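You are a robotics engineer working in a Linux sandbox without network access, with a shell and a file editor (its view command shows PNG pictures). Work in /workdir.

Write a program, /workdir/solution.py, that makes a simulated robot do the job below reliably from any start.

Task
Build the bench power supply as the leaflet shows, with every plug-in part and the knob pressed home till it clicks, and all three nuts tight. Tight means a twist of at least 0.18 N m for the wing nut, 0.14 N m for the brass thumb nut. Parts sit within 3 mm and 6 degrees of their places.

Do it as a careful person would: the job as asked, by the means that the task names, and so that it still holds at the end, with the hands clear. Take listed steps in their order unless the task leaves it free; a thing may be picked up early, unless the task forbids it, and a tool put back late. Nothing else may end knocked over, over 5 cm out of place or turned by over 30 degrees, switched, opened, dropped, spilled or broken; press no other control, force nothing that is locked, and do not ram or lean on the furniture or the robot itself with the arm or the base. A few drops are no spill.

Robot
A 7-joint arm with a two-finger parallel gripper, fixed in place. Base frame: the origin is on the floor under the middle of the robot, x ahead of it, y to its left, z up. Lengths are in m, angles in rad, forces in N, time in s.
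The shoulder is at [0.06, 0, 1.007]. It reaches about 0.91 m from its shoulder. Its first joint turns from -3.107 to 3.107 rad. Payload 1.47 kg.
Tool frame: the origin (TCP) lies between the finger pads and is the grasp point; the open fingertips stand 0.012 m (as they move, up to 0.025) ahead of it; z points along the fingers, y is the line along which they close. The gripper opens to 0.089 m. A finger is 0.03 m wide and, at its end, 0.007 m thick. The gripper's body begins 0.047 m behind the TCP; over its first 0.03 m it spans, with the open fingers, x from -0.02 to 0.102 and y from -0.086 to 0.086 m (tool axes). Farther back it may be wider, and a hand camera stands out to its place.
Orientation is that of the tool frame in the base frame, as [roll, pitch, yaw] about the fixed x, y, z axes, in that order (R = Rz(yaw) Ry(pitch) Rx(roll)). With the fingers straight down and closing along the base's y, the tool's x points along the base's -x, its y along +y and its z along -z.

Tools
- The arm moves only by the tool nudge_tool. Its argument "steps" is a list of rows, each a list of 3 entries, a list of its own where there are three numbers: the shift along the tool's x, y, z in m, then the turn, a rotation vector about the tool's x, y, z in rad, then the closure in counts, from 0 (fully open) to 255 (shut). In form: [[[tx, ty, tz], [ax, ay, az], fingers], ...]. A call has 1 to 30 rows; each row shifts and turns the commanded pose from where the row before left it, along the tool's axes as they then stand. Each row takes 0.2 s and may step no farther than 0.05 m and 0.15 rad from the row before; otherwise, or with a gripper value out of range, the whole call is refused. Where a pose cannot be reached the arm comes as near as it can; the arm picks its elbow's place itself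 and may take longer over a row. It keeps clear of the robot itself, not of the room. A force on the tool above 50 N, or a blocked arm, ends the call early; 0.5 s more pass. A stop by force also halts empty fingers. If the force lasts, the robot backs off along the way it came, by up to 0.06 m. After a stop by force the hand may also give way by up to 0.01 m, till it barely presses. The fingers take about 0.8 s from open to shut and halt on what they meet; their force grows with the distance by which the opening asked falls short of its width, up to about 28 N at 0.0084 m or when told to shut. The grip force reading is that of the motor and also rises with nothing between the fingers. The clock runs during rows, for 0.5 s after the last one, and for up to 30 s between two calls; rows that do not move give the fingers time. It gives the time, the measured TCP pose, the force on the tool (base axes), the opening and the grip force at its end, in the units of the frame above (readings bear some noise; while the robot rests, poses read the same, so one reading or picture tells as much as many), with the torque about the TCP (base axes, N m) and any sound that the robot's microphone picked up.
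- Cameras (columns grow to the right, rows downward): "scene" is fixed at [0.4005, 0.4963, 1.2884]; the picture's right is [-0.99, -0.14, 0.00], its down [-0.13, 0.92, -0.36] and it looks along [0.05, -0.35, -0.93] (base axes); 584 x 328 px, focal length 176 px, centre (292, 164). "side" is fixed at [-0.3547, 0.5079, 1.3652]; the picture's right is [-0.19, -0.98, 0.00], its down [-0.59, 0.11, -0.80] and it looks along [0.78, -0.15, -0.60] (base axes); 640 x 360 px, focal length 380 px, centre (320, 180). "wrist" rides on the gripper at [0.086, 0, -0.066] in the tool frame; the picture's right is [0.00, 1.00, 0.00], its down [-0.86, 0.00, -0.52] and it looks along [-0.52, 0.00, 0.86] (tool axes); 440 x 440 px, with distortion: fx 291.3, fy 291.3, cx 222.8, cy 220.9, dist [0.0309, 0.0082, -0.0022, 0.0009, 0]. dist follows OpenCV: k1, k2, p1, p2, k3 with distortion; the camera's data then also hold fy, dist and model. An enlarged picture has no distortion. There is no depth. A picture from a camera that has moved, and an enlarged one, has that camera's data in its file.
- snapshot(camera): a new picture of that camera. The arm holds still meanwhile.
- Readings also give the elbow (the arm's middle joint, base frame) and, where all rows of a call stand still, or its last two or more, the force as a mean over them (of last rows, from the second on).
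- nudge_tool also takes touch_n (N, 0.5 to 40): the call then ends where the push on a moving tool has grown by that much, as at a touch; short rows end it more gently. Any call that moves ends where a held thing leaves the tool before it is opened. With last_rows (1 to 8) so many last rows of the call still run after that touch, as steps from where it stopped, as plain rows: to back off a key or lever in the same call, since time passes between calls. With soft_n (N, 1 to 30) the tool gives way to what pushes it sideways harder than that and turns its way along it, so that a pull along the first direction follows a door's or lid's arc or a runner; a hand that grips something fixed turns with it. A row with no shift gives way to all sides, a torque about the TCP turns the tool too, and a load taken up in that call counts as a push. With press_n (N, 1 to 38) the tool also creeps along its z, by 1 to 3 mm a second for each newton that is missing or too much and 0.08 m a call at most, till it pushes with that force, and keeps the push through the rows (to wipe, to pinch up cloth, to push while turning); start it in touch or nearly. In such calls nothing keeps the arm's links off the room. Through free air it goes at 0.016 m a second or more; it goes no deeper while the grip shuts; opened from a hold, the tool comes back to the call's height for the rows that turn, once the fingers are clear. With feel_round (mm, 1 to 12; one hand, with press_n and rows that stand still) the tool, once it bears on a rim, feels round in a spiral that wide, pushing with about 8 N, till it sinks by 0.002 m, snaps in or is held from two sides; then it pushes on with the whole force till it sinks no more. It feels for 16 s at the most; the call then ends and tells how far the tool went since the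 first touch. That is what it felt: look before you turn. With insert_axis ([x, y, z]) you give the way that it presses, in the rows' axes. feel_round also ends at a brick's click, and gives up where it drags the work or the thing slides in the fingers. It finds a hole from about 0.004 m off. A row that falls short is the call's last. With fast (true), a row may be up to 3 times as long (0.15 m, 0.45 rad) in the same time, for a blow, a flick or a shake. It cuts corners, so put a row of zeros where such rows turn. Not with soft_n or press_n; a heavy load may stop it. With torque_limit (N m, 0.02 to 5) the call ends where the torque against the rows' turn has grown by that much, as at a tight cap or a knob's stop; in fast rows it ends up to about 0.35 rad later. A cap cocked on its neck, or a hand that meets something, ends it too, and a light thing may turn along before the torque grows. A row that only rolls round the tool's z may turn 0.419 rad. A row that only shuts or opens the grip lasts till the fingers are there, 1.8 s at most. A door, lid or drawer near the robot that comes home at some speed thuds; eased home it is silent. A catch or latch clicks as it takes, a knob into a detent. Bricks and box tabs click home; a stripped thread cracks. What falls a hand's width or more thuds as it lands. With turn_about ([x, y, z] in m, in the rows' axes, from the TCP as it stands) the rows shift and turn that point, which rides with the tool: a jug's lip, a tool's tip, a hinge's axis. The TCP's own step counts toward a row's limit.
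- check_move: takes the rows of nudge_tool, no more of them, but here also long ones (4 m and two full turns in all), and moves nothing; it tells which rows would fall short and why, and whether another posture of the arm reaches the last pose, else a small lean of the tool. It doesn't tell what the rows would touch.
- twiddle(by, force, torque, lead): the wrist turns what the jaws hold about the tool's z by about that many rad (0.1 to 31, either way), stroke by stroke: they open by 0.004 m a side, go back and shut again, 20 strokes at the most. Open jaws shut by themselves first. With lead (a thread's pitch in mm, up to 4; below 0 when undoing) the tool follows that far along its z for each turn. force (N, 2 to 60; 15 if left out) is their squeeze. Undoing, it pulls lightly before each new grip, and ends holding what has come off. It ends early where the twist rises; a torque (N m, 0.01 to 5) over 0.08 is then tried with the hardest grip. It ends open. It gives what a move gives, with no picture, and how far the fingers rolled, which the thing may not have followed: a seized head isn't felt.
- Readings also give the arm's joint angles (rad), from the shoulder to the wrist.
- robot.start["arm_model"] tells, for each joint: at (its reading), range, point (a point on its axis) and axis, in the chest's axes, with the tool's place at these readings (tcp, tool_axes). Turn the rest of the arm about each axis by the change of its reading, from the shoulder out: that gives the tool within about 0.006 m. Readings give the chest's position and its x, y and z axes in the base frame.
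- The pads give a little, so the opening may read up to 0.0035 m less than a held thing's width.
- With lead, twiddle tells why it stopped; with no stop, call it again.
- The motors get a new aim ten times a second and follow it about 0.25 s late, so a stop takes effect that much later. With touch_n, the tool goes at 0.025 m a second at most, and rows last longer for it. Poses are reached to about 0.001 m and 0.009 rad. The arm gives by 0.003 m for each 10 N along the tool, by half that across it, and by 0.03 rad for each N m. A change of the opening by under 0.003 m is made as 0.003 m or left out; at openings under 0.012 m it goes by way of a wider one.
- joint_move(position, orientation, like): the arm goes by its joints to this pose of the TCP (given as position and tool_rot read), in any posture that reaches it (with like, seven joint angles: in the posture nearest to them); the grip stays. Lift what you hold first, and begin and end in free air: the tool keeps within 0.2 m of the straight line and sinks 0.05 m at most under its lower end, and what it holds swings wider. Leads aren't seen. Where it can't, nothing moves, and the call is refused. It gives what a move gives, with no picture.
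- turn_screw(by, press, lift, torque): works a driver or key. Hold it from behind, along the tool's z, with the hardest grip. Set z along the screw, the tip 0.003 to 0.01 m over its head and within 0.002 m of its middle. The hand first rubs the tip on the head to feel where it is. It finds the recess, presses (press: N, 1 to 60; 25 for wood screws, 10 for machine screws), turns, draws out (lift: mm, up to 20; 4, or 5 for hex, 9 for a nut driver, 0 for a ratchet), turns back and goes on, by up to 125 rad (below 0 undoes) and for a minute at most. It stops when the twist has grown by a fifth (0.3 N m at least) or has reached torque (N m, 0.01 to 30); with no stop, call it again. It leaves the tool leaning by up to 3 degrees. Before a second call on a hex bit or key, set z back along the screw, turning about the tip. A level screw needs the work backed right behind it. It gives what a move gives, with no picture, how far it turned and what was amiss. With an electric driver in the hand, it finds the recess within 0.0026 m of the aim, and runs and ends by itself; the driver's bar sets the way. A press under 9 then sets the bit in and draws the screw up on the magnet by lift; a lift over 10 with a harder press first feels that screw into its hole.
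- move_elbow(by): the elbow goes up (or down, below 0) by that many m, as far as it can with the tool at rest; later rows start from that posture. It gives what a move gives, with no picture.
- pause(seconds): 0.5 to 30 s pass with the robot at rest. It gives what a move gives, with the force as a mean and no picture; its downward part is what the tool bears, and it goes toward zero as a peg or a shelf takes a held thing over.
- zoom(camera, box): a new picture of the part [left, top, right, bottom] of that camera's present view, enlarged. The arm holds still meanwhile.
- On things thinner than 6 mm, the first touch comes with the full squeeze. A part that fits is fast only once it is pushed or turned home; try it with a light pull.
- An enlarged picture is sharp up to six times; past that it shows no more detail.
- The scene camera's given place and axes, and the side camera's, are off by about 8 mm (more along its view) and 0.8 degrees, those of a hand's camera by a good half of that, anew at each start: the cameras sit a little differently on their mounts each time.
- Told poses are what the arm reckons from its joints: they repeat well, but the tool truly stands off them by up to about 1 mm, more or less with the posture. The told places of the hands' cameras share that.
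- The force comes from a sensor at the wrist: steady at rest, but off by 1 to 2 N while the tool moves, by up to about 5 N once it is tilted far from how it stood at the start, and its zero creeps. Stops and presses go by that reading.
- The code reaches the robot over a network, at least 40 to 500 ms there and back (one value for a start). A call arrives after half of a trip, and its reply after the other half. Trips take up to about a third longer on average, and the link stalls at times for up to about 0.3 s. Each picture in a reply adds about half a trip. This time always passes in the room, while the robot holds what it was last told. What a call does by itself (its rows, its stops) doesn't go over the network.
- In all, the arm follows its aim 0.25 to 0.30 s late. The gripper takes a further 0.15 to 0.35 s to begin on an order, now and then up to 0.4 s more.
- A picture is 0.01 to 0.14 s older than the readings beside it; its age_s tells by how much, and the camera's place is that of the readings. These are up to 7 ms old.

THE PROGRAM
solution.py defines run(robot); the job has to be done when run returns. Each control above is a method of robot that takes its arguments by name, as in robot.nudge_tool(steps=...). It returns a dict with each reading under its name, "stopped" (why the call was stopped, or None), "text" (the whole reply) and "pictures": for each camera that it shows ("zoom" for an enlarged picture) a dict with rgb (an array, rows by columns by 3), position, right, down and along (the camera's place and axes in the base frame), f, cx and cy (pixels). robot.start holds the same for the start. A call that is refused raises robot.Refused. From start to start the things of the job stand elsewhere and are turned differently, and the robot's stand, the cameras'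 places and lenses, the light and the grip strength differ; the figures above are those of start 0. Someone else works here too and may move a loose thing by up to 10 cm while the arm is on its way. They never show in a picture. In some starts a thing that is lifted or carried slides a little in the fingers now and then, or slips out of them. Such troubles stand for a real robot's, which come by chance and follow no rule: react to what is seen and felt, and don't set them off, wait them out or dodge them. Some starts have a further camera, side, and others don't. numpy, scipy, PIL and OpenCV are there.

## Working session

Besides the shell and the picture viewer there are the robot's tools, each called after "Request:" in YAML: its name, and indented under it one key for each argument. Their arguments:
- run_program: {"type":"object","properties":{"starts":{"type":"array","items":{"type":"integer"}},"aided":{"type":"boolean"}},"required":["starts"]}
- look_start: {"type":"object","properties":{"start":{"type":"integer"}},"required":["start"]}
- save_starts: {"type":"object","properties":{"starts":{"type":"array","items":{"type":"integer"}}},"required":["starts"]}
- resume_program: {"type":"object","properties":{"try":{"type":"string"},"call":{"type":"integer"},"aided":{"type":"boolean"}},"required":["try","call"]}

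Start 0 reads:
clock: 0.0
position: [0.4469, -0.1213, 1.0367]
tool_rot: [3.141, 0.0, -3.14]
ft_force: [0.0, 0.0, 0.0]
wrist_torque: [0.0, 0.0, 0.0]
finger_gap: 0.089
grip_force: 0.1
joint angles: [-1.763, -0.757, 1.072, 2.053, 0.648, 1.525, 2.269]
elbow: [0.1401, 0.1711, 1.237]
chest position: [0.0001, -0.0001, 1.007]
chest axes: [[1.0, 0.0, 0.0], [0.0, 1.0, 0.0], [0.0, 0.0, 1.0]]
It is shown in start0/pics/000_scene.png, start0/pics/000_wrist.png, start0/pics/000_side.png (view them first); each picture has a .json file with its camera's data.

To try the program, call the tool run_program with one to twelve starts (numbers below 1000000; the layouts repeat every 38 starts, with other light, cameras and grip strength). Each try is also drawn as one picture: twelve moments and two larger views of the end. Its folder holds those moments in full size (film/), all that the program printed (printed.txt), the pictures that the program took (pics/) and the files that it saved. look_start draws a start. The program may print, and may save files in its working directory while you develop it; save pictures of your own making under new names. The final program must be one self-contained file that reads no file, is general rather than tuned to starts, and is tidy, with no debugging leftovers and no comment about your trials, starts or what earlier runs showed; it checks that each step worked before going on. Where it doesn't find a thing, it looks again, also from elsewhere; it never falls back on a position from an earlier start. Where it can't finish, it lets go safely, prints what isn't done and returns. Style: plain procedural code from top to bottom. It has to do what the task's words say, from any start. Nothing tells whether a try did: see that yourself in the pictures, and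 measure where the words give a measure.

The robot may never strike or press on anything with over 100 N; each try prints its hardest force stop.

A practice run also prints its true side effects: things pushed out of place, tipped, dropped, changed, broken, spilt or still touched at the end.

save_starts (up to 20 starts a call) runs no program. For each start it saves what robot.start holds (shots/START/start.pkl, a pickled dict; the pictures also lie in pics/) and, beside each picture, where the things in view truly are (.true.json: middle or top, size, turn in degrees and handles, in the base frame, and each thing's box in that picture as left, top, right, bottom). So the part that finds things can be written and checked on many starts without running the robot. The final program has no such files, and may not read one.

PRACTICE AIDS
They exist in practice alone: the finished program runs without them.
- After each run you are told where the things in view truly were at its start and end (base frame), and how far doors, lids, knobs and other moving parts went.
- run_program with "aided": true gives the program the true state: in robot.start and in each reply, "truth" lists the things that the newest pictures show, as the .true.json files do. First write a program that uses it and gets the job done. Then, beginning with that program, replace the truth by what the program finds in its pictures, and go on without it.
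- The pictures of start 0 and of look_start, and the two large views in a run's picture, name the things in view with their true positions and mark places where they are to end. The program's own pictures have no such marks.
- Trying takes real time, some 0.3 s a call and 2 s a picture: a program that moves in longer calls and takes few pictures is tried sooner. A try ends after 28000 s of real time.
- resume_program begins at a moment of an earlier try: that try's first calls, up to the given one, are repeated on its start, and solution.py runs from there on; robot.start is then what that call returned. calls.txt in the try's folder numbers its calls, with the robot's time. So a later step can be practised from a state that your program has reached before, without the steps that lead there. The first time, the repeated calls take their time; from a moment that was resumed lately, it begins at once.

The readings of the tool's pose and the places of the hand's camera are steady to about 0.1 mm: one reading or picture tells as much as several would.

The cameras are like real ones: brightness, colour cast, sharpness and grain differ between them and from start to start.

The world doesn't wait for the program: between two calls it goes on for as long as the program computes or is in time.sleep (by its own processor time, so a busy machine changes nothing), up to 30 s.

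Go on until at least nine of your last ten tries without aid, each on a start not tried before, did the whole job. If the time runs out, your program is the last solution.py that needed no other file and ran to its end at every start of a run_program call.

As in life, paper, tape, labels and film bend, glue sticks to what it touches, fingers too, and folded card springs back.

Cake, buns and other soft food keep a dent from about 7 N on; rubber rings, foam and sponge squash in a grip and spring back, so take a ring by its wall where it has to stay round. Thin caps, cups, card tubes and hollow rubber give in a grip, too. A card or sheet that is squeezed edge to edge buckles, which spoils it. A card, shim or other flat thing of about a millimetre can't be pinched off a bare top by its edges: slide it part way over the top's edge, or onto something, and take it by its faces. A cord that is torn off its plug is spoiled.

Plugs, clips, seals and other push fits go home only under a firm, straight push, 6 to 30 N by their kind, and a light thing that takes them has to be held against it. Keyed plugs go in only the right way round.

```bash
cd /workdir && ls -laR . | head -50 && cat start0/pics/*.json && nproc && free -g && python3 -c "import cv2, scipy, numpy; print(cv2.__version__, scipy.__version__, numpy.__version__)"
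```

```text
.:
total 16
drwxr-xr-x  4 agent agent 4096 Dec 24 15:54 .
drwxr-xr-x 22 root  root  4096 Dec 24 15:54 ..
drwxr-xr-x  2 agent agent 4096 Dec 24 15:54 pics
drwxr-xr-x  3 agent agent 4096 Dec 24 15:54 start0

./pics:
total 8
drwxr-xr-x 2 agent agent 4096 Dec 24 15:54 .
drwxr-xr-x 4 agent agent 4096 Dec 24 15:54 ..

./start0:
total 12
drwxr-xr-x 3 agent agent 4096 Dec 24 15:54 .
drwxr-xr-x 4 agent agent 4096 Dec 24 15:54 ..
drwxr-xr-x 2 agent agent 4096 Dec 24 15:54 pics

./start0/pics:
total 1024
drwxr-xr-x 2 agent agent   4096 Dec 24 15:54 .
drwxr-xr-x 3 agent agent   4096 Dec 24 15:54 ..
-rw-r--r-- 1 agent agent    198 Jan  1  1970 000_scene.json
-rw-r--r-- 1 agent agent 316562 Jan  1  1970 000_scene.png
-rw-r--r-- 1 agent agent    200 Jan  1  1970 000_side.json
-rw-r--r-- 1 agent agent 422197 Jan  1  1970 000_side.png
-rw-r--r-- 1 agent agent    273 Jan  1  1970 000_wrist.json
-rw-r--r-- 1 agent agent 281418 Jan  1  1970 000_wrist.png
{"position": [0.4005, 0.4963, 1.2884], "right": [-0.9898, -0.1425, 0.0], "down": [-0.1331, 0.9242, -0.3579], "along": [0.051, -0.3543, -0.9338], "f": 175.9, "cx": 292.0, "cy": 164.0, "age_s": 0.031}{"position": [-0.3547, 0.5079, 1.3652], "right": [-0.1863, -0.9825, 0.0], "down": [-0.5919, 0.1123, -0.7982], "along": [0.7842, -0.1487, -0.6024], "f": 379.8, "cx": 320.0, "cy": 180.0, "age_s": 0.024}{"position": [0.3612, -0.1206, 1.104], "right": [-0.0013, 1.0, 0.0003], "down": [0.8562, 0.0008, 0.5166], "along": [0.5166, 0.0009, -0.8562], "f": 291.3, "cx": 222.8, "cy": 220.9, "fy": 291.3, "dist": [0.0309, 0.0082, -0.0022, 0.0009, 0], "model": "radial", "age_s": 0.033}2
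               total        used        free      shared  buff/cache   available
Mem:               3           0           3           0           0           3
Swap:              0           0           0
4.12.0 1.16.1 2.3.5
```

View /workdir/start0/pics/000_scene.png

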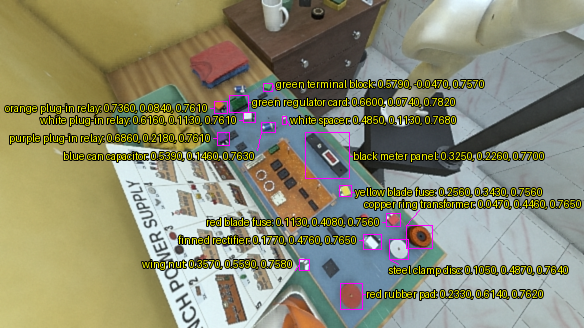

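View /workdir/start0/pics/000_wrist.png

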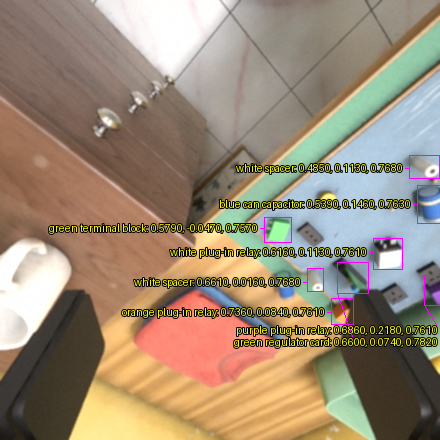

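View /workdir/start0/pics/000_side.png

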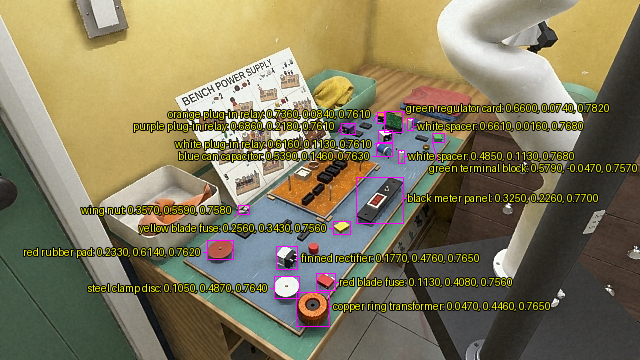

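Request:
save_starts:
  starts: [0,1,2,3,4,5,6,7,8,9,10,11,12,13,14,15,16,17,18,19]

```text
shots/0: start.pkl, pics/000_scene.true.json, pics/000_wrist.true.json, pics/000_side.true.json
shots/1: start.pkl, pics/000_scene.true.json, pics/000_wrist.true.json, pics/000_side.true.json
shots/2: start.pkl, pics/000_scene.true.json, pics/000_wrist.true.json, pics/000_side.true.json
shots/3: start.pkl, pics/000_scene.true.json, pics/000_wrist.true.json, pics/000_side.true.json
shots/4: start.pkl, pics/000_scene.true.json, pics/000_wrist.true.json, pics/000_side.true.json
shots/5: start.pkl, pics/000_scene.true.json, pics/000_wrist.true.json, pics/000_side.true.json
shots/6: start.pkl, pics/000_scene.true.json, pics/000_wrist.true.json, pics/000_side.true.json
shots/7: start.pkl, pics/000_scene.true.json, pics/000_wrist.true.json, pics/000_side.true.json
shots/8: start.pkl, pics/000_scene.true.json, pics/000_wrist.true.json, pics/000_side.true.json
shots/9: start.pkl, pics/000_scene.true.json, pics/000_wrist.true.json, pics/000_side.true.json
shots/10: start.pkl, pics/000_scene.true.json, pics/000_wrist.true.json, pics/000_side.true.json
shots/11: start.pkl, pics/000_scene.true.json, pics/000_wrist.true.json, pics/000_side.true.json
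shots/12: start.pkl, pics/000_scene.true.json, pics/000_wrist.true.json, pics/000_side.true.json
shots/13: start.pkl, pics/000_scene.true.json, pics/000_wrist.true.json, pics/000_side.true.json
shots/14: start.pkl, pics/000_scene.true.json, pics/000_wrist.true.json, pics/000_side.true.json
shots/15: start.pkl, pics/000_scene.true.json, pics/000_wrist.true.json, pics/000_side.true.json
shots/16: start.pkl, pics/000_scene.true.json, pics/000_wrist.true.json, pics/000_side.true.json
shots/17: start.pkl, pics/000_scene.true.json, pics/000_wrist.true.json, pics/000_side.true.json
shots/18: start.pkl, pics/000_scene.true.json, pics/000_wrist.true.json, pics/000_side.true.json
shots/19: start.pkl, pics/000_scene.true.json, pics/000_wrist.true.json, pics/000_side.true.json
```

Request:
look_start:
  start: 1

```text
clock: 0.0
position: [0.4215, -0.0048, 1.0992]
tool_rot: [3.142, 0.0, 3.141]
ft_force: [0.0, 0.0, 0.0]
wrist_torque: [0.0, 0.0, 0.0]
finger_gap: 0.0888
grip_force: 0.1
joint angles: [1.337, -0.792, -0.86, 2.002, -0.574, 1.702, -2.573]
elbow: [0.0559, -0.1891, 1.2369]
chest position: [0.0001, -0.0, 1.0069]
chest axes: [[1.0, 0.0, 0.0], [0.0, 1.0, 0.0], [0.0, 0.0, 1.0]]
pictures: runs/002_start1/pics/000_scene.png, runs/002_start1/pics/000_wrist.png, runs/002_start1/pics/000_side.png
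```

```bash
cd /workdir && ls -R shots/0 runs; for f in shots/0/pics/*.true.json; do echo $f; cat $f; echo; done; python3 -c "
import pickle
d=pickle.load(open('shots/0/start.pkl','rb'))
for k,v in d.items():
    if k=='pictures':
        for c,p in v.items(): print(c,{kk:(vv if kk!='rgb' else vv.shape) for kk,vv in p.items()})
    else: print(k,v)
"
```

```text
runs:
002_start1

runs/002_start1:
pics

runs/002_start1/pics:
000_scene.json
000_scene.png
000_side.json
000_side.png
000_wrist.json
000_wrist.png

shots/0:
pics
start.pkl

shots/0/pics:
000_scene.json
000_scene.png
000_scene.true.json
000_side.json
000_side.png
000_side.true.json
000_wrist.json
000_wrist.png
000_wrist.true.json
shots/0/pics/000_scene.true.json
{"time_s": 0.0, "things": [{"name": "red rubber pad", "centre": [0.233, 0.614, 0.762], "size": [0.054, 0.054, 0.003], "yaw": -45.0, "tilt": 0, "foot_top_z": [0.761, 0.764], "box": [340, 283, 362, 309]}, {"name": "copper ring transformer", "centre": [0.047, 0.446, 0.765], "size": [0.059, 0.059, 0.028], "yaw": -44.0, "tilt": 0, "foot_top_z": [0.751, 0.779], "box": [406, 225, 432, 248]}, {"name": "steel clamp disc", "centre": [0.105, 0.487, 0.764], "size": [0.049, 0.049, 0.006], "yaw": -45.0, "tilt": 0, "foot_top_z": [0.761, 0.767], "box": [389, 239, 408, 259]}, {"name": "white spacer", "centre": [0.485, 0.113, 0.768], "size": [0.014, 0.014, 0.035], "yaw": -17.0, "tilt": 0, "foot_top_z": [0.751, 0.786], "box": [282, 116, 286, 124]}, {"name": "white spacer", "centre": [0.661, 0.016, 0.768], "size": [0.014, 0.014, 0.035], "yaw": -67.0, "tilt": 0, "foot_top_z": [0.751, 0.786]}, {"name": "black meter panel", "centre": [0.325, 0.226, 0.77], "size": [0.18, 0.04, 0.018], "yaw": -45.0, "tilt": 0, "foot_top_z": [0.761, 0.779], "box": [305, 132, 349, 178]}, {"name":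 "wing nut", "centre": [0.357, 0.559, 0.758], "size": [0.032, 0.014, 0.017], "yaw": 138.0, "tilt": 90, "foot_top_z": [0.751, 0.765], "box": [299, 259, 309, 270]}, {"name": "orange plug-in relay", "centre": [0.736, 0.084, 0.761], "size": [0.021, 0.028, 0.041], "yaw": -34.0, "tilt": 90, "foot_top_z": [0.751, 0.772], "box": [214, 101, 227, 113]}, {"name": "white plug-in relay", "centre": [0.616, 0.113, 0.761], "size": [0.021, 0.028, 0.041], "yaw": 14.0, "tilt": 90, "foot_top_z": [0.751, 0.772], "box": [243, 112, 255, 122]}, {"name": "purple plug-in relay", "centre": [0.686, 0.218, 0.761], "size": [0.021, 0.028, 0.041], "yaw": -50.0, "tilt": 90, "foot_top_z": [0.751, 0.772], "box": [217, 132, 229, 145]}, {"name": "red blade fuse", "centre": [0.113, 0.408, 0.756], "size": [0.029, 0.01, 0.028], "yaw": -137.0, "tilt": 88, "foot_top_z": [0.75, 0.762], "box": [386, 213, 400, 226]}, {"name": "yellow blade fuse", "centre": [0.256, 0.343, 0.756], "size": [0.029, 0.01, 0.028], "yaw": -62.0, "tilt": 88, "foot_top_z": [0.75, 0.762], "box": [339, 185, 351, 196]}, {"name": "finned rectifier", "centre": [0.177, 0.476, 0.765], "size": [0.028, 0.028, 0.036], "yaw": -177.0, "tilt": 90, "foot_top_z": [0.751, 0.779], "box": [363, 234, 381, 249]}, {"name": "green regulator card", "centre": [0.66, 0.074, 0.782], "size": [0.012, 0.06, 0.058], "yaw": -45.0, "tilt": 0, "foot_top_z": [0.753, 0.811], "box": [229, 95, 248, 112]}, {"name": "green terminal block", "centre": [0.579, -0.047, 0.757], "size": [0.013, 0.031, 0.029], "yaw": -95.0, "tilt": 90, "foot_top_z": [0.751, 0.764], "box": [263, 83, 272, 91]}, {"name": "blue can capacitor", "centre": [0.539, 0.146, 0.763], "size": [0.025, 0.025, 0.042], "yaw": 84.0, "tilt": 90, "foot_top_z": [0.751, 0.776], "box": [261, 122, 275, 132]}]}
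shots/0/pics/000_side.true.json
{"time_s": 0.0, "things": [{"name": "red rubber pad", "centre": [0.233, 0.614, 0.762], "size": [0.054, 0.054, 0.003], "yaw": -45.0, "tilt": 0, "foot_top_z": [0.761, 0.764], "box": [207, 240, 233, 259]}, {"name": "copper ring transformer", "centre": [0.047, 0.446, 0.765], "size": [0.059, 0.059, 0.028], "yaw": -44.0, "tilt": 0, "foot_top_z": [0.751, 0.779], "box": [296, 292, 329, 326]}, {"name": "steel clamp disc", "centre": [0.105, 0.487, 0.764], "size": [0.049, 0.049, 0.006], "yaw": -45.0, "tilt": 0, "foot_top_z": [0.761, 0.767], "box": [274, 276, 299, 298]}, {"name": "white spacer", "centre": [0.485, 0.113, 0.768], "size": [0.014, 0.014, 0.035], "yaw": -17.0, "tilt": 0, "foot_top_z": [0.751, 0.786], "box": [398, 150, 404, 163]}, {"name": "white spacer", "centre": [0.661, 0.016, 0.768], "size": [0.014, 0.014, 0.035], "yaw": -67.0, "tilt": 0, "foot_top_z": [0.751, 0.786], "box": [407, 118, 413, 130]}, {"name": "black meter panel", "centre": [0.325, 0.226, 0.77], "size": [0.18, 0.04, 0.018], "yaw": -45.0, "tilt": 0, "foot_top_z": [0.761, 0.779], "box": [356, 177, 403, 223]}, {"name": "wing nut", "centre": [0.357, 0.559, 0.758], "size": [0.032, 0.014, 0.017], "yaw": 138.0, "tilt": 90, "foot_top_z": [0.751, 0.765], "box": [238, 205, 249, 214]}, {"name": "orange plug-in relay", "centre": [0.736, 0.084, 0.761], "size": [0.021, 0.028, 0.041], "yaw": -34.0, "tilt": 90, "foot_top_z": [0.751, 0.772], "box": [377, 112, 385, 123]}, {"name": "white plug-in relay", "centre": [0.616, 0.113, 0.761], "size": [0.021, 0.028, 0.041], "yaw": 14.0, "tilt": 90, "foot_top_z": [0.751, 0.772], "box": [378, 130, 392, 142]}, {"name": "purple plug-in relay", "centre": [0.686, 0.218, 0.761], "size": [0.021, 0.028, 0.041], "yaw": -50.0, "tilt": 90, "foot_top_z": [0.751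, 0.772], "box": [341, 123, 355, 134]}, {"name": "red blade fuse", "centre": [0.113, 0.408, 0.756], "size": [0.029, 0.01, 0.028], "yaw": -137.0, "tilt": 88, "foot_top_z": [0.75, 0.762], "box": [316, 273, 335, 290]}, {"name": "yellow blade fuse", "centre": [0.256, 0.343, 0.756], "size": [0.029, 0.01, 0.028], "yaw": -62.0, "tilt": 88, "foot_top_z": [0.75, 0.762], "box": [333, 221, 350, 234]}, {"name": "finned rectifier", "centre": [0.177, 0.476, 0.765], "size": [0.028, 0.028, 0.036], "yaw": -177.0, "tilt": 90, "foot_top_z": [0.751, 0.779], "box": [276, 246, 297, 269]}, {"name": "green regulator card", "centre": [0.66, 0.074, 0.782], "size": [0.012, 0.06, 0.058], "yaw": -45.0, "tilt": 0, "foot_top_z": [0.753, 0.811], "box": [384, 111, 402, 132]}, {"name": "green terminal block", "centre": [0.579, -0.047, 0.757], "size": [0.013, 0.031, 0.029], "yaw": -95.0, "tilt": 90, "foot_top_z": [0.751, 0.764], "box": [432, 133, 444, 142]}, {"name": "blue can capacitor", "centre": [0.539, 0.146, 0.763], "size": [0.025, 0.025, 0.042], "yaw": 84.0, "tilt": 90, "foot_top_z": [0.751, 0.776], "box": [376, 143, 392, 156]}]}
shots/0/pics/000_wrist.true.json
{"time_s": 0.0, "things": [{"name": "red rubber pad", "centre": [0.233, 0.614, 0.762], "size": [0.054, 0.054, 0.003], "yaw": -45.0, "tilt": 0, "foot_top_z": [0.761, 0.764]}, {"name": "copper ring transformer", "centre": [0.047, 0.446, 0.765], "size": [0.059, 0.059, 0.028], "yaw": -44.0, "tilt": 0, "foot_top_z": [0.751, 0.779]}, {"name": "steel clamp disc", "centre": [0.105, 0.487, 0.764], "size": [0.049, 0.049, 0.006], "yaw": -45.0, "tilt": 0, "foot_top_z": [0.761, 0.767]}, {"name": "white spacer", "centre": [0.485, 0.113, 0.768], "size": [0.014, 0.014, 0.035], "yaw": -17.0, "tilt": 0, "foot_top_z": [0.751, 0.786], "box": [409, 155, 439, 178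]}, {"name": "white spacer", "centre": [0.661, 0.016, 0.768], "size": [0.014, 0.014, 0.035], "yaw": -67.0, "tilt": 0, "foot_top_z": [0.751, 0.786], "box": [307, 268, 323, 291]}, {"name": "black meter panel", "centre": [0.325, 0.226, 0.77], "size": [0.18, 0.04, 0.018], "yaw": -45.0, "tilt": 0, "foot_top_z": [0.761, 0.779]}, {"name": "wing nut", "centre": [0.357, 0.559, 0.758], "size": [0.032, 0.014, 0.017], "yaw": 138.0, "tilt": 90, "foot_top_z": [0.751, 0.765]}, {"name": "orange plug-in relay", "centre": [0.736, 0.084, 0.761], "size": [0.021, 0.028, 0.041], "yaw": -34.0, "tilt": 90, "foot_top_z": [0.751, 0.772], "box": [331, 298, 353, 324]}, {"name": "white plug-in relay", "centre": [0.616, 0.113, 0.761], "size": [0.021, 0.028, 0.041], "yaw": 14.0, "tilt": 90, "foot_top_z": [0.751, 0.772], "box": [373, 238, 402, 269]}, {"name": "purple plug-in relay", "centre": [0.686, 0.218, 0.761], "size": [0.021, 0.028, 0.041], "yaw": -50.0, "tilt": 90, "foot_top_z": [0.751, 0.772], "box": [424, 275, 449, 305]}, {"name": "red blade fuse", "centre": [0.113, 0.408, 0.756], "size": [0.029, 0.01, 0.028], "yaw": -137.0, "tilt": 88, "foot_top_z": [0.75, 0.762]}, {"name": "yellow blade fuse", "centre": [0.256, 0.343, 0.756], "size": [0.029, 0.01, 0.028], "yaw": -62.0, "tilt": 88, "foot_top_z": [0.75, 0.762]}, {"name": "finned rectifier", "centre": [0.177, 0.476, 0.765], "size": [0.028, 0.028, 0.036], "yaw": -177.0, "tilt": 90, "foot_top_z": [0.751, 0.779]}, {"name": "green regulator card", "centre": [0.66, 0.074, 0.782], "size": [0.012, 0.06, 0.058], "yaw": -45.0, "tilt": 0, "foot_top_z": [0.753, 0.811], "box": [337, 262, 368, 293]}, {"name": "green terminal block", "centre": [0.579, -0.047, 0.757], "size": [0.013, 0.031, 0.029], "yaw": -95.0, "tilt": 90, "foot_top_z": [0.751, 0.764], "box":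 [264, 217, 291, 242]}, {"name": "blue can capacitor", "centre": [0.539, 0.146, 0.763], "size": [0.025, 0.025, 0.042], "yaw": 84.0, "tilt": 90, "foot_top_z": [0.751, 0.776], "box": [417, 185, 447, 223]}]}
stopped None
text clock: 0.0
position: [0.4469, -0.1213, 1.0367]
tool_rot: [3.141, 0.0, -3.14]
ft_force: [0.0, 0.0, 0.0]
wrist_torque: [0.0, 0.0, 0.0]
finger_gap: 0.089
grip_force: 0.1
joint angles: [-1.763, -0.757, 1.072, 2.053, 0.648, 1.525, 2.269]
elbow: [0.1401, 0.1711, 1.237]
chest position: [0.0001, -0.0001, 1.007]
chest axes: [[1.0, 0.0, 0.0], [0.0, 1.0, 0.0], [0.0, 0.0, 1.0]]
clock 0.0
position [0.4469, -0.1213, 1.0367]
tool_rot [3.141, 0.0, -3.14]
ft_force [0.0, 0.0, 0.0]
wrist_torque [0.0, 0.0, 0.0]
finger_gap 0.089
grip_force 0.1
joint angles [-1.763, -0.757, 1.072, 2.053, 0.648, 1.525, 2.269]
elbow [0.1401, 0.1711, 1.237]
chest position [0.0001, -0.0001, 1.007]
chest axes [[1.0, 0.0, 0.0], [0.0, 1.0, 0.0], [0.0, 0.0, 1.0]]
scene {'position': array([0.4005, 0.4963, 1.2884]), 'right': array([-0.9898, -0.1425,  0.    ]), 'down': array([-0.1331,  0.9242, -0.3579]), 'along': array([ 0.051 , -0.3543, -0.9338]), 'f': 175.9, 'cx': 292.0, 'cy': 164.0, 'age_s': 0.031, 'rgb': (328, 584, 3)}
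wrist {'position': array([ 0.3612, -0.1206,  1.104 ]), 'right': array([-1.3e-03,  1.0e+00,  3.0e-04]), 'down': array([8.562e-01, 8.000e-04, 5.166e-01]), 'along': array([ 0.5166,  0.0009, -0.8562]), 'f': 291.3, 'cx': 222.8, 'cy': 220.9, 'fy': 291.3, 'dist': array([ 0.0309,  0.0082, -0.0022,  0.0009,  0.    ]), 'model': 'radial', 'age_s': 0.033, 'rgb': (440, 440, 3)}
side {'position': array([-0.3547,  0.5079,  1.3652]), 'right': array([-0.1863, -0.9825,  0.    ]), 'down': array([-0.5919,  0.1123, -0.7982]), 'along': array([ 0.7842, -0.1487, -0.6024]), 'f': 379.8, 'cx': 320.0, 'cy': 180.0, 'age_s': 0.024, 'rgb': (360, 640, 3)}
arm_model {'at': [-1.76348, -0.75712, 1.07076, 2.05286, 0.64752, 1.52612, 2.2691], 'range': [[-3.05433, 3.05433], [-2.02458, 2.05949], [-3.05433, 3.05433], [-0.05236, 3.15905], [-3.05433, 3.05433], [-1.65806, 3.10669], [-3.05433, 3.05433]], 'point': [[0.06, 0.0, 0.0], [0.06, 0.0, 0.0], [0.0985, 0.1975, 0.213], [0.1403, 0.1707, 0.2302], [0.3981, -0.0631, 0.2765], [0.3981, -0.0631, 0.2765], [0.447, -0.1212, 0.1795]], 'axis': [[0.0, 0.0, 1.0], [0.9815, -0.1915, 0.0], [0.1315, 0.6741, 0.7268], [0.5927, 0.5342, -0.6028], [0.6431, -0.7644, -0.0451], [0.7652, 0.6438, -0.0001], [-0.0004, 0.0003, -1.0]], 'slides': [False, False, False, False, False, False, False], 'tcp': [0.4469, -0.1212, 0.0297], 'tool_axes': [[-1.0, -0.0012, 0.0004], [-0.0012, 1.0, 0.0003], [-0.0004, 0.0003, -1.0]]}
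```

View /workdir/runs/002_start1/pics/000_scene.png

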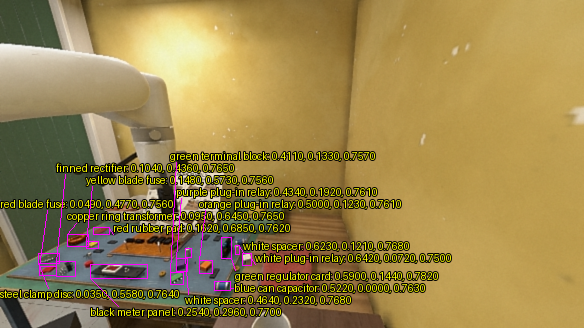

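View /workdir/runs/002_start1/pics/000_side.png

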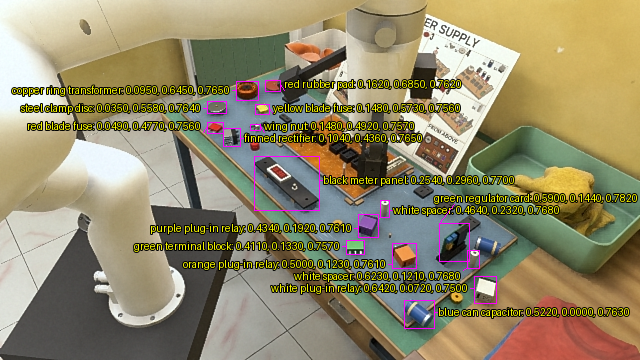

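```bash
cd /workdir && mkdir -p tmp && cat > tmp/mont.py <<'E'
import pickle,cv2,numpy as np
for nm,rng in (('a',range(0,6)),('b',range(6,12)),('c',range(12,18))):
    rows=[]
    for s in rng:
        d=pickle.load(open(f'shots/{s}/start.pkl','rb'))
        ims=[]
        for c in ('scene','side','wrist'):
            if c in d['pictures']:
                im=d['pictures'][c]['rgb'][:,:,::-1]
                im=cv2.resize(im,(int(im.shape[1]*300/im.shape[0]),300))
            else: im=np.zeros((300,533,3),np.uint8)
            ims.append(im)
        r=np.hstack(ims); r=cv2.copyMakeBorder(r,0,0,0,1500-r.shape[1],cv2.BORDER_CONSTANT)
        rows.append(r)
    cv2.imwrite(f'tmp/m_{nm}.png',np.vstack(rows))
for s in range(20):
    d=pickle.load(open(f'shots/{s}/start.pkl','rb'))
    print(s,d['position'],d['tool_rot'],d['chest position'],d['joint angles'],[(c,p['rgb'].shape[:2],p['f'],np.round(p['position'],2).tolist()) for c,p in d['pictures'].items()])
E
python3 tmp/mont.py
```

```text
0 [0.4469, -0.1213, 1.0367] [3.141, 0.0, -3.14] [0.0001, -0.0001, 1.007] [-1.763, -0.757, 1.072, 2.053, 0.648, 1.525, 2.269] [('scene', (328, 584), 175.9, [0.4, 0.5, 1.29]), ('wrist', (440, 440), 291.3, [0.36, -0.12, 1.1]), ('side', (360, 640), 379.8, [-0.35, 0.51, 1.37])]
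1 [0.4215, -0.0048, 1.0992] [3.142, 0.0, 3.141] [0.0001, -0.0, 1.0069] [1.337, -0.792, -0.86, 2.002, -0.574, 1.702, -2.573] [('scene', (328, 584), 175.9, [0.41, -0.49, 1.3]), ('wrist', (440, 440), 291.3, [0.34, -0.0, 1.17]), ('side', (360, 640), 485.6, [0.41, -0.46, 1.45])]
2 [0.398, 0.0399, 1.0636] [-3.14, 0.0, -3.142] [-0.0001, 0.0001, 1.0072] [1.4, -0.876, -0.827, 2.164, -0.604, 1.646, -2.402] [('scene', (328, 584), 200.6, [0.39, -0.49, 1.29]), ('wrist', (440, 440), 291.3, [0.31, 0.04, 1.13]), ('side', (360, 640), 441.7, [-0.42, 0.39, 1.41])]
3 [0.4737, -0.0147, 1.0262] [-3.142, 0.002, 3.14] [0.0002, -0.0, 1.007] [1.438, -0.733, -1.112, 2.058, -0.648, 1.485, -2.621] [('scene', (328, 584), 197.6, [0.4, 0.64, 1.45]), ('wrist', (440, 440), 291.3, [0.39, -0.02, 1.09]), ('side', (360, 640), 383.7, [-0.19, 0.39, 1.58])]
4 [0.3571, -0.3443, 1.0116] [3.14, -0.002, 3.142] [-0.0001, 0.0001, 1.007] [-0.824, -0.073, -0.035, 1.993, -0.003, 1.222, 2.285] [('scene', (328, 584), 252.8, [0.4, 0.64, 1.45]), ('wrist', (440, 440), 291.3, [0.27, -0.35, 1.08]), ('side', (360, 640), 407.2, [0.06, 0.54, 1.48])]
5 [0.4226, 0.3265, 1.07] [3.142, 0.0, -3.141] [0.0001, 0.0001, 1.0071] [0.696, 0.03, 0.037, 1.71, -0.002, 1.4, -2.409] [('scene', (328, 584), 211.1, [0.23, -0.5, 1.45]), ('wrist', (440, 440), 291.3, [0.34, 0.33, 1.14]), ('side', (360, 640), 375.9, [-0.28, 0.63, 1.55])]
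6 [0.462, -0.0267, 0.9928] [3.142, 0.0, 3.14] [-0.0001, 0.0002, 1.007] [1.436, 1.086, -2.03, 2.133, 0.922, 1.655, 2.304] [('scene', (328, 584), 272.3, [0.06, -0.5, 1.29]), ('wrist', (440, 440), 291.3, [0.38, -0.03, 1.06]), ('side', (360, 640), 446.0, [-0.03, -0.58, 1.58])]
7 [0.3823, 0.135, 1.0995] [-3.14, 0.0, -3.14] [-0.0001, -0.0001, 1.007] [1.293, -0.579, -0.639, 2.061, -0.335, 1.566, -2.402] [('scene', (328, 584), 192.4, [0.23, -0.64, 1.29]), ('wrist', (440, 440), 291.3, [0.3, 0.13, 1.17]), ('side', (360, 640), 418.2, [0.04, -0.82, 1.42])]
8 [0.4499, 0.2848, 1.017] [-3.142, 0.0, -3.142] [-0.0002, -0.0001, 1.0071] [0.611, 0.017, 0.021, 1.876, 0.0, 1.248, -2.51] [('scene', (328, 584), 243.0, [0.05, -0.64, 1.45]), ('wrist', (440, 440), 291.3, [0.36, 0.29, 1.08]), ('side', (360, 640), 451.1, [-0.26, 0.34, 1.46])]
9 [0.4099, 0.1967, 1.0711] [-3.142, 0.0, -3.141] [-0.0, 0.0, 1.0069] [1.157, -0.316, -0.545, 2.012, -0.164, 1.403, -2.48] [('scene', (328, 584), 196.9, [0.22, 0.65, 1.45]), ('wrist', (440, 440), 291.3, [0.32, 0.2, 1.14]), ('side', (360, 640), 453.8, [-0.37, 0.48, 1.36])]
10 [0.2615, 0.3456, 1.0537] [-3.141, 0.0, -3.142] [0.0001, 0.0, 1.0069] [1.026, -0.269, 0.014, 2.072, 0.003, 1.339, -2.101] [('scene', (328, 584), 214.0, [0.22, -0.49, 1.3]), ('wrist', (440, 440), 291.3, [0.18, 0.35, 1.12]), ('side', (360, 640), 432.0, [-0.39, 0.42, 1.55])]
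11 [0.1357, 0.4593, 1.065] [3.14, 0.0, 3.141] [-0.0, 0.0, 1.007] [1.368, -0.049, 0.038, 1.815, 0.002, 1.374, -1.735] [('scene', (328, 584), 243.5, [0.4, -0.49, 1.29]), ('wrist', (440, 440), 291.3, [0.05, 0.46, 1.13]), ('side', (360, 640), 356.6, [0.54, -0.31, 1.56])]
12 [0.4543, 0.2817, 1.0127] [3.14, 0.002, -3.14] [-0.0, 0.0001, 1.0071] [0.541, 0.023, 0.08, 1.885, -0.002, 1.232, -2.522] [('scene', (328, 584), 228.3, [0.06, -0.65, 1.45]), ('wrist', (440, 440), 291.3, [0.37, 0.28, 1.08]), ('side', (360, 640), 394.5, [-0.04, -0.56, 1.5])]
13 [0.3587, 0.3583, 0.9952] [-3.142, 0.0, -3.142] [-0.0, 0.0, 1.007] [0.85, -0.028, 0.024, 1.99, 0.002, 1.18, -2.267] [('scene', (328, 584), 233.1, [0.06, -0.65, 1.45]), ('wrist', (440, 440), 291.3, [0.27, 0.36, 1.06]), ('side', (360, 640), 383.1, [0.01, -0.67, 1.43])]
14 [0.1107, 0.4335, 1.0214] [-3.141, 0.0, -3.141] [-0.0002, -0.0001, 1.0071] [1.424, -0.14, 0.028, 2.037, 0.005, 1.244, -1.691] [('scene', (328, 584), 193.9, [0.39, 0.65, 1.45]), ('wrist', (440, 440), 291.3, [0.02, 0.43, 1.09]), ('side', (360, 640), 411.5, [0.44, -0.46, 1.44])]
15 [0.3723, 0.1194, 0.9901] [-3.141, 0.0, 3.141] [-0.0002, -0.0002, 1.0069] [1.094, -0.599, -0.606, 2.414, -0.344, 1.257, -2.456] [('scene', (328, 584), 208.6, [0.4, 0.5, 1.45]), ('wrist', (440, 440), 291.3, [0.29, 0.12, 1.06]), ('side', (360, 640), 494.5, [-0.64, 0.61, 1.54])]
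16 [0.3886, -0.2505, 1.0502] [-3.142, -0.002, -3.139] [-0.0001, 0.0001, 1.0069] [-0.675, -0.223, 0.023, 2.035, 0.005, 1.33, 2.485] [('scene', (328, 584), 266.3, [0.06, -0.5, 1.29]), ('wrist', (440, 440), 291.3, [0.3, -0.25, 1.12]), ('side', (360, 640), 494.5, [-0.08, 0.6, 1.94])]
17 [0.2368, 0.3066, 1.0088] [3.14, 0.001, -3.142] [-0.0001, -0.0001, 1.0069] [1.0, -0.421, 0.04, 2.328, 0.017, 1.23, -2.108] [('scene', (328, 584), 220.1, [0.05, 0.65, 1.45]), ('wrist', (440, 440), 291.3, [0.15, 0.31, 1.08]), ('side', (360, 640), 400.6, [0.58, -0.28, 1.52])]
18 [0.3694, 0.1448, 1.0937] [3.142, 0.001, 3.141] [-0.0001, -0.0002, 1.0069] [1.115, -0.539, -0.494, 2.107, -0.246, 1.524, -2.447] [('scene', (328, 584), 251.0, [0.06, -0.64, 1.45]), ('wrist', (440, 440), 291.3, [0.28, 0.15, 1.16]), ('side', (360, 640), 429.7, [-0.04, -0.52, 1.43])]
19 [0.3785, 0.2667, 1.0697] [-3.141, 0.0, 3.14] [0.0, 0.0001, 1.007] [0.759, -0.218, -0.054, 1.976, -0.012, 1.382, -2.431] [('scene', (328, 584), 182.5, [0.4, 0.5, 1.29]), ('wrist', (440, 440), 291.3, [0.29, 0.27, 1.14]), ('side', (360, 640), 494.5, [-0.5, 0.58, 1.8])]
```

View /workdir/tmp/m_a.png

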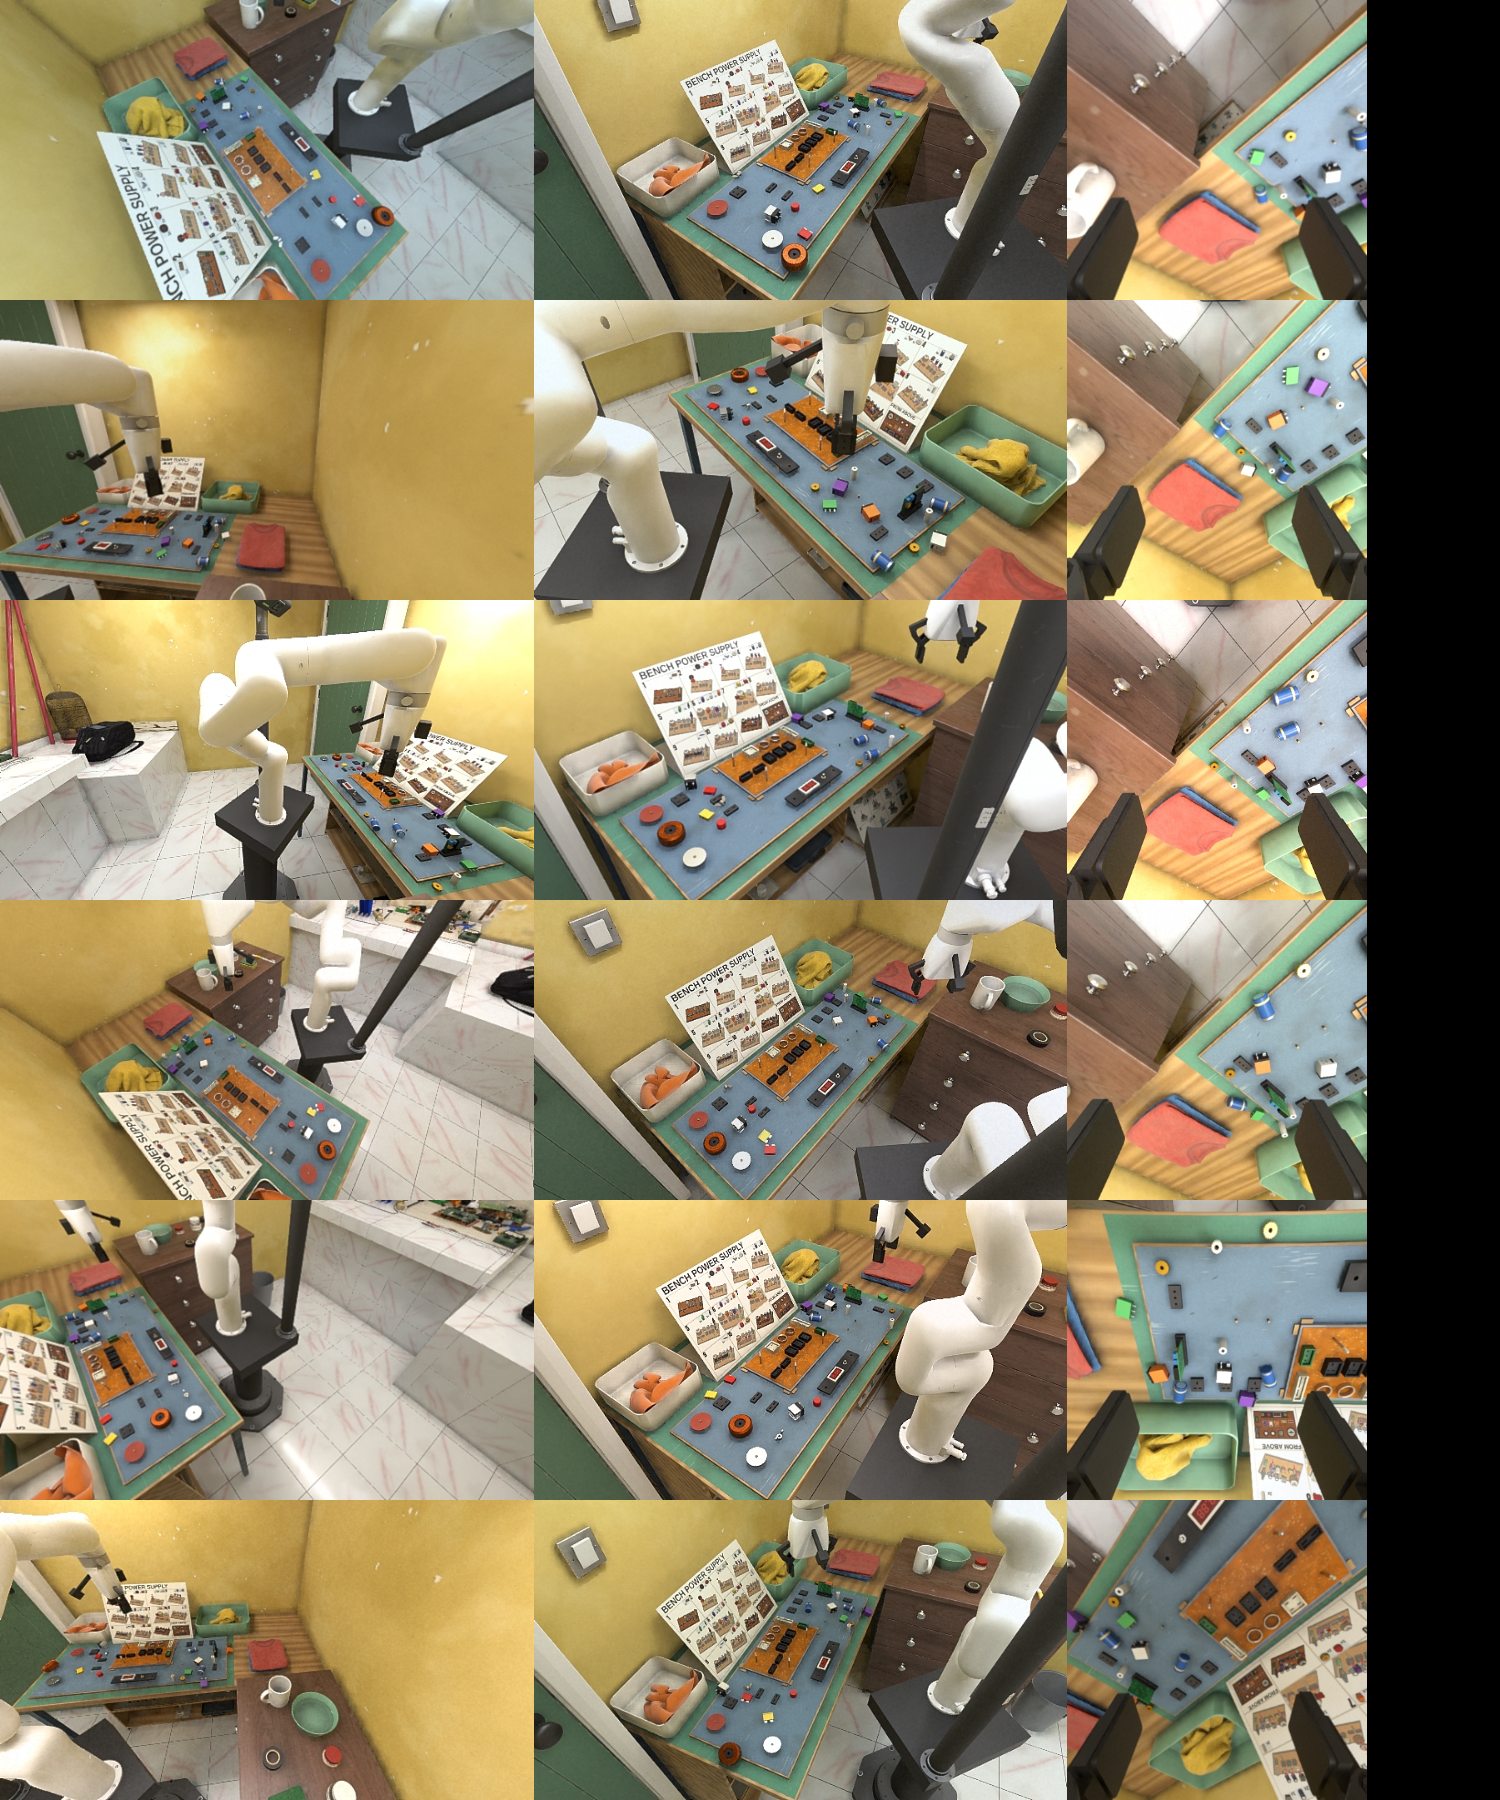

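```bash
cd /workdir && cat > solution.py <<'E'
import numpy as np, cv2, json
from scipy.spatial.transform import Rotation as Rot
def run(robot):
    print(json.dumps(robot.start.get('truth'),indent=0)[:200])
    r=robot.zoom(camera='side',box=[170,40,335,205])
    p=r['pictures']['zoom']; print({k:(v if k!='rgb' else v.shape) for k,v in p.items()})
    print(r['text'])
    r=robot.zoom(camera='side',box=[175,50,265,140])
    r=robot.zoom(camera='side',box=[240,45,330,135])
    r=robot.zoom(camera='side',box=[195,115,285,205])
    r=robot.zoom(camera='side',box=[270,140,400,230])
    r=robot.zoom(camera='wrist',box=[240,150,440,350])
    p=r['pictures']['zoom']; print({k:(v if k!='rgb' else v.shape) for k,v in p.items()})
    r=robot.zoom(camera='wrist',box=[0,0,440,440])
    p=r['pictures']['zoom']; print({k:(v if k!='rgb' else v.shape) for k,v in p.items()})
    r=robot.zoom(camera='wrist',box=[370,230,410,270])
    p=r['pictures']['zoom']; print({k:(v if k!='rgb' else v.shape) for k,v in p.items()})
    r=robot.nudge_tool(steps=[[[0,0,0],[0,0,0],0]])
    print(r['text']); print(r.keys(), r['pictures'].keys())
    print(dir(robot))
E
```

```text
(no output)
```

Request:
run_program:
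  starts: [0]
  aided: true

```text
start 0: the program ran to its end; ended at 3 s after 9 calls; force stops 0; side effects: none; picture: runs/003_start0/film.png
truly, at the start (base frame, m): red rubber pad middle [0.233, 0.614, 0.762], turned -45.0 degrees; copper ring transformer middle [0.047, 0.446, 0.765], turned -44.0 degrees; steel clamp disc middle [0.105, 0.487, 0.764], turned -45.0 degrees; white spacer middle [0.485, 0.113, 0.768], turned -17.0 degrees; white spacer middle [0.661, 0.016, 0.768], turned -67.0 degrees; black meter panel middle [0.325, 0.226, 0.77], turned -45.0 degrees; wing nut middle [0.357, 0.559, 0.758], turned 138.0 degrees; orange plug-in relay middle [0.736, 0.084, 0.761], turned -34.0 degrees; white plug-in relay middle [0.616, 0.113, 0.761], turned 14.0 degrees; purple plug-in relay middle [0.686, 0.218, 0.761], turned -50.0 degrees; red blade fuse middle [0.113, 0.408, 0.756], turned -137.0 degrees; yellow blade fuse middle [0.256, 0.343, 0.756], turned -62.0 degrees; finned rectifier middle [0.177, 0.476, 0.765], turned -177.0 degrees; green regulator card middle [0.66, 0.074, 0.782], turned -45.0 degrees; green terminal block middle [0.579, -0.047, 0.757], turned -95.0 degrees; blue can capacitor middle [0.539, 0.146, 0.763], turned 84.0 degrees
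truly, at the end (base frame, m): red rubber pad middle [0.233, 0.614, 0.762], turned -45.0 degrees; copper ring transformer middle [0.047, 0.446, 0.765], turned -44.0 degrees; steel clamp disc middle [0.105, 0.487, 0.764], turned -45.0 degrees; white spacer middle [0.485, 0.113, 0.768], turned -17.0 degrees; white spacer middle [0.661, 0.016, 0.768], turned -67.0 degrees; black meter panel middle [0.325, 0.226, 0.77], turned -45.0 degrees; wing nut middle [0.357, 0.559, 0.758], turned 138.0 degrees; orange plug-in relay middle [0.736, 0.084, 0.761], turned -34.0 degrees; white plug-in relay middle [0.616, 0.113, 0.761], turned 14.0 degrees; purple plug-in relay middle [0.686, 0.218, 0.761], turned -50.0 degrees; red blade fuse middle [0.113, 0.408, 0.756], turned -137.0 degrees; yellow blade fuse middle [0.256, 0.343, 0.756], turned -62.0 degrees; finned rectifier middle [0.177, 0.476, 0.765], turned -177.0 degrees; green regulator card middle [0.66, 0.074, 0.782], turned -45.0 degrees; green terminal block middle [0.579, -0.047, 0.757], turned -95.0 degrees; blue can capacitor middle [0.539, 0.146, 0.763], turned 84.0 degrees

"name": "red rubber pad",
"centre": [
0.233,
0.614,
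0.762
],
"size": [
0.054,
0.054,
0.003
],
"yaw": -45.0,
"tilt": 0,
"foot_top_z": [
0.761,
0.764
]
},
{
"name": "copper ring transformer",
"centr
{'position': array([-0.3547,  0.5079,  1.3652]), 'right': array([-0.1863, -0.9825,  0.    ]), 'down': array([-0.5919,  0.1123, -0.7982]), 'along': array([ 0.7842, -0.1487, -0.6024]), 'f': 828.7, 'cx': 467.3, 'cy': 305.5, 'age_s': 0.031, 'rgb': (360, 640, 3)}
2.18 times; it has an f, cx and cy of its own
{'position': array([ 0.3612, -0.1206,  1.104 ]), 'right': array([-1.2e-03,  1.0e+00,  3.0e-04]), 'down': array([8.562e-01, 8.000e-04, 5.166e-01]), 'along': array([ 0.5166,  0.0009, -0.8562]), 'f': 643.2, 'cx': -33.9, 'cy': 155.9, 'age_s': 0.045, 'rgb': (440, 440, 3)}
{'position': array([ 0.3612, -0.1206,  1.104 ]), 'right': array([-1.2e-03,  1.0e+00,  3.0e-04]), 'down': array([8.562e-01, 8.000e-04, 5.167e-01]), 'along': array([ 0.5167,  0.0009, -0.8562]), 'f': 296.9, 'cx': 223.0, 'cy': 219.7, 'age_s': 0.016, 'rgb': (440, 440, 3)}
{'position': array([ 0.3612, -0.1206,  1.1041]), 'right': array([-1.2e-03,  1.0e+00,  3.0e-04]), 'down': array([8.562e-01, 8.000e-04, 5.167e-01]), 'along': array([ 0.5167,  0.0009, -0.8562]), 'f': 3230.2, 'cx': -1611.0, 'cy': -101.9, 'age_s': 0.016, 'rgb': (440, 440, 3)}
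clock: 3.0
position: [0.4469, -0.1213, 1.0367]
tool_rot: [3.141, 0.0, -3.14]
ft_force: [0.1, 0.0, 0.0]
mean force: [-0.01, 0.02, -0.02]
wrist_torque: [0.0, 0.02, 0.0]
finger_gap: 0.089
grip_force: 0.1
joint angles: [-1.763, -0.757, 1.072, 2.053, 0.648, 1.525, 2.269]
elbow: [0.1401, 0.1711, 1.237]
joints allow a turn about the tool's z of: [1.222, -5.76]
chest position: [0.0001, -0.0001, 1.007]
chest axes: [[1.0, 0.0, 0.0], [0.0, 1.0, 0.0], [0.0, 0.0, 1.0]]
dict_keys(['stopped', 'text', 'clock', 'position', 'tool_rot', 'ft_force', 'mean force', 'wrist_torque', 'finger_gap', 'grip_force', 'joint angles', 'elbow', "joints allow a turn about the tool's z of", 'chest position', 'chest axes', 'truth', 'pictures']) dict_keys([])
['Refused', '__class__', '__delattr__', '__dict__', '__dir__', '__doc__', '__eq__', '__firstlineno__', '__format__', '__ge__', '__getattr__', '__getattribute__', '__getstate__', '__gt__', '__hash__', '__init__', '__init_subclass__', '__le__', '__lt__', '__module__', '__ne__', '__new__', '__reduce__', '__reduce_ex__', '__repr__', '__setattr__', '__sizeof__', '__static_attributes__', '__str__', '__subclasshook__', '__weakref__', '_answer', '_n', 'start']
```

```bash
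cd /workdir && ls -R runs/003_start0; cat runs/003_start0/calls.txt
```

```text
runs/003_start0:
calls.txt
film
film.png
pics
printed.txt
solution.py

runs/003_start0/film:
00_0s.png
01_0s.png
02_0s.png
03_0s.png
04_0s.png
05_0s.png
06_3s.png
07_3s.png
08_3s.png
09_3s.png
10_3s.png
11_3s.png

runs/003_start0/pics:
000_scene.json
000_scene.png
000_side.json
000_side.png
000_wrist.json
000_wrist.png
001_zoom.json
001_zoom.png
002_zoom.json
002_zoom.png
003_zoom.json
003_zoom.png
004_zoom.json
004_zoom.png
005_zoom.json
005_zoom.png
006_zoom.json
006_zoom.png
007_zoom.json
007_zoom.png
008_zoom.json
008_zoom.png
1 0.1 s zoom
2 0.4 s zoom
3 0.6 s zoom
4 0.9 s zoom
5 1.1 s zoom
6 1.4 s zoom
7 1.7 s zoom
8 2.0 s zoom
9 3.0 s nudge_tool
```

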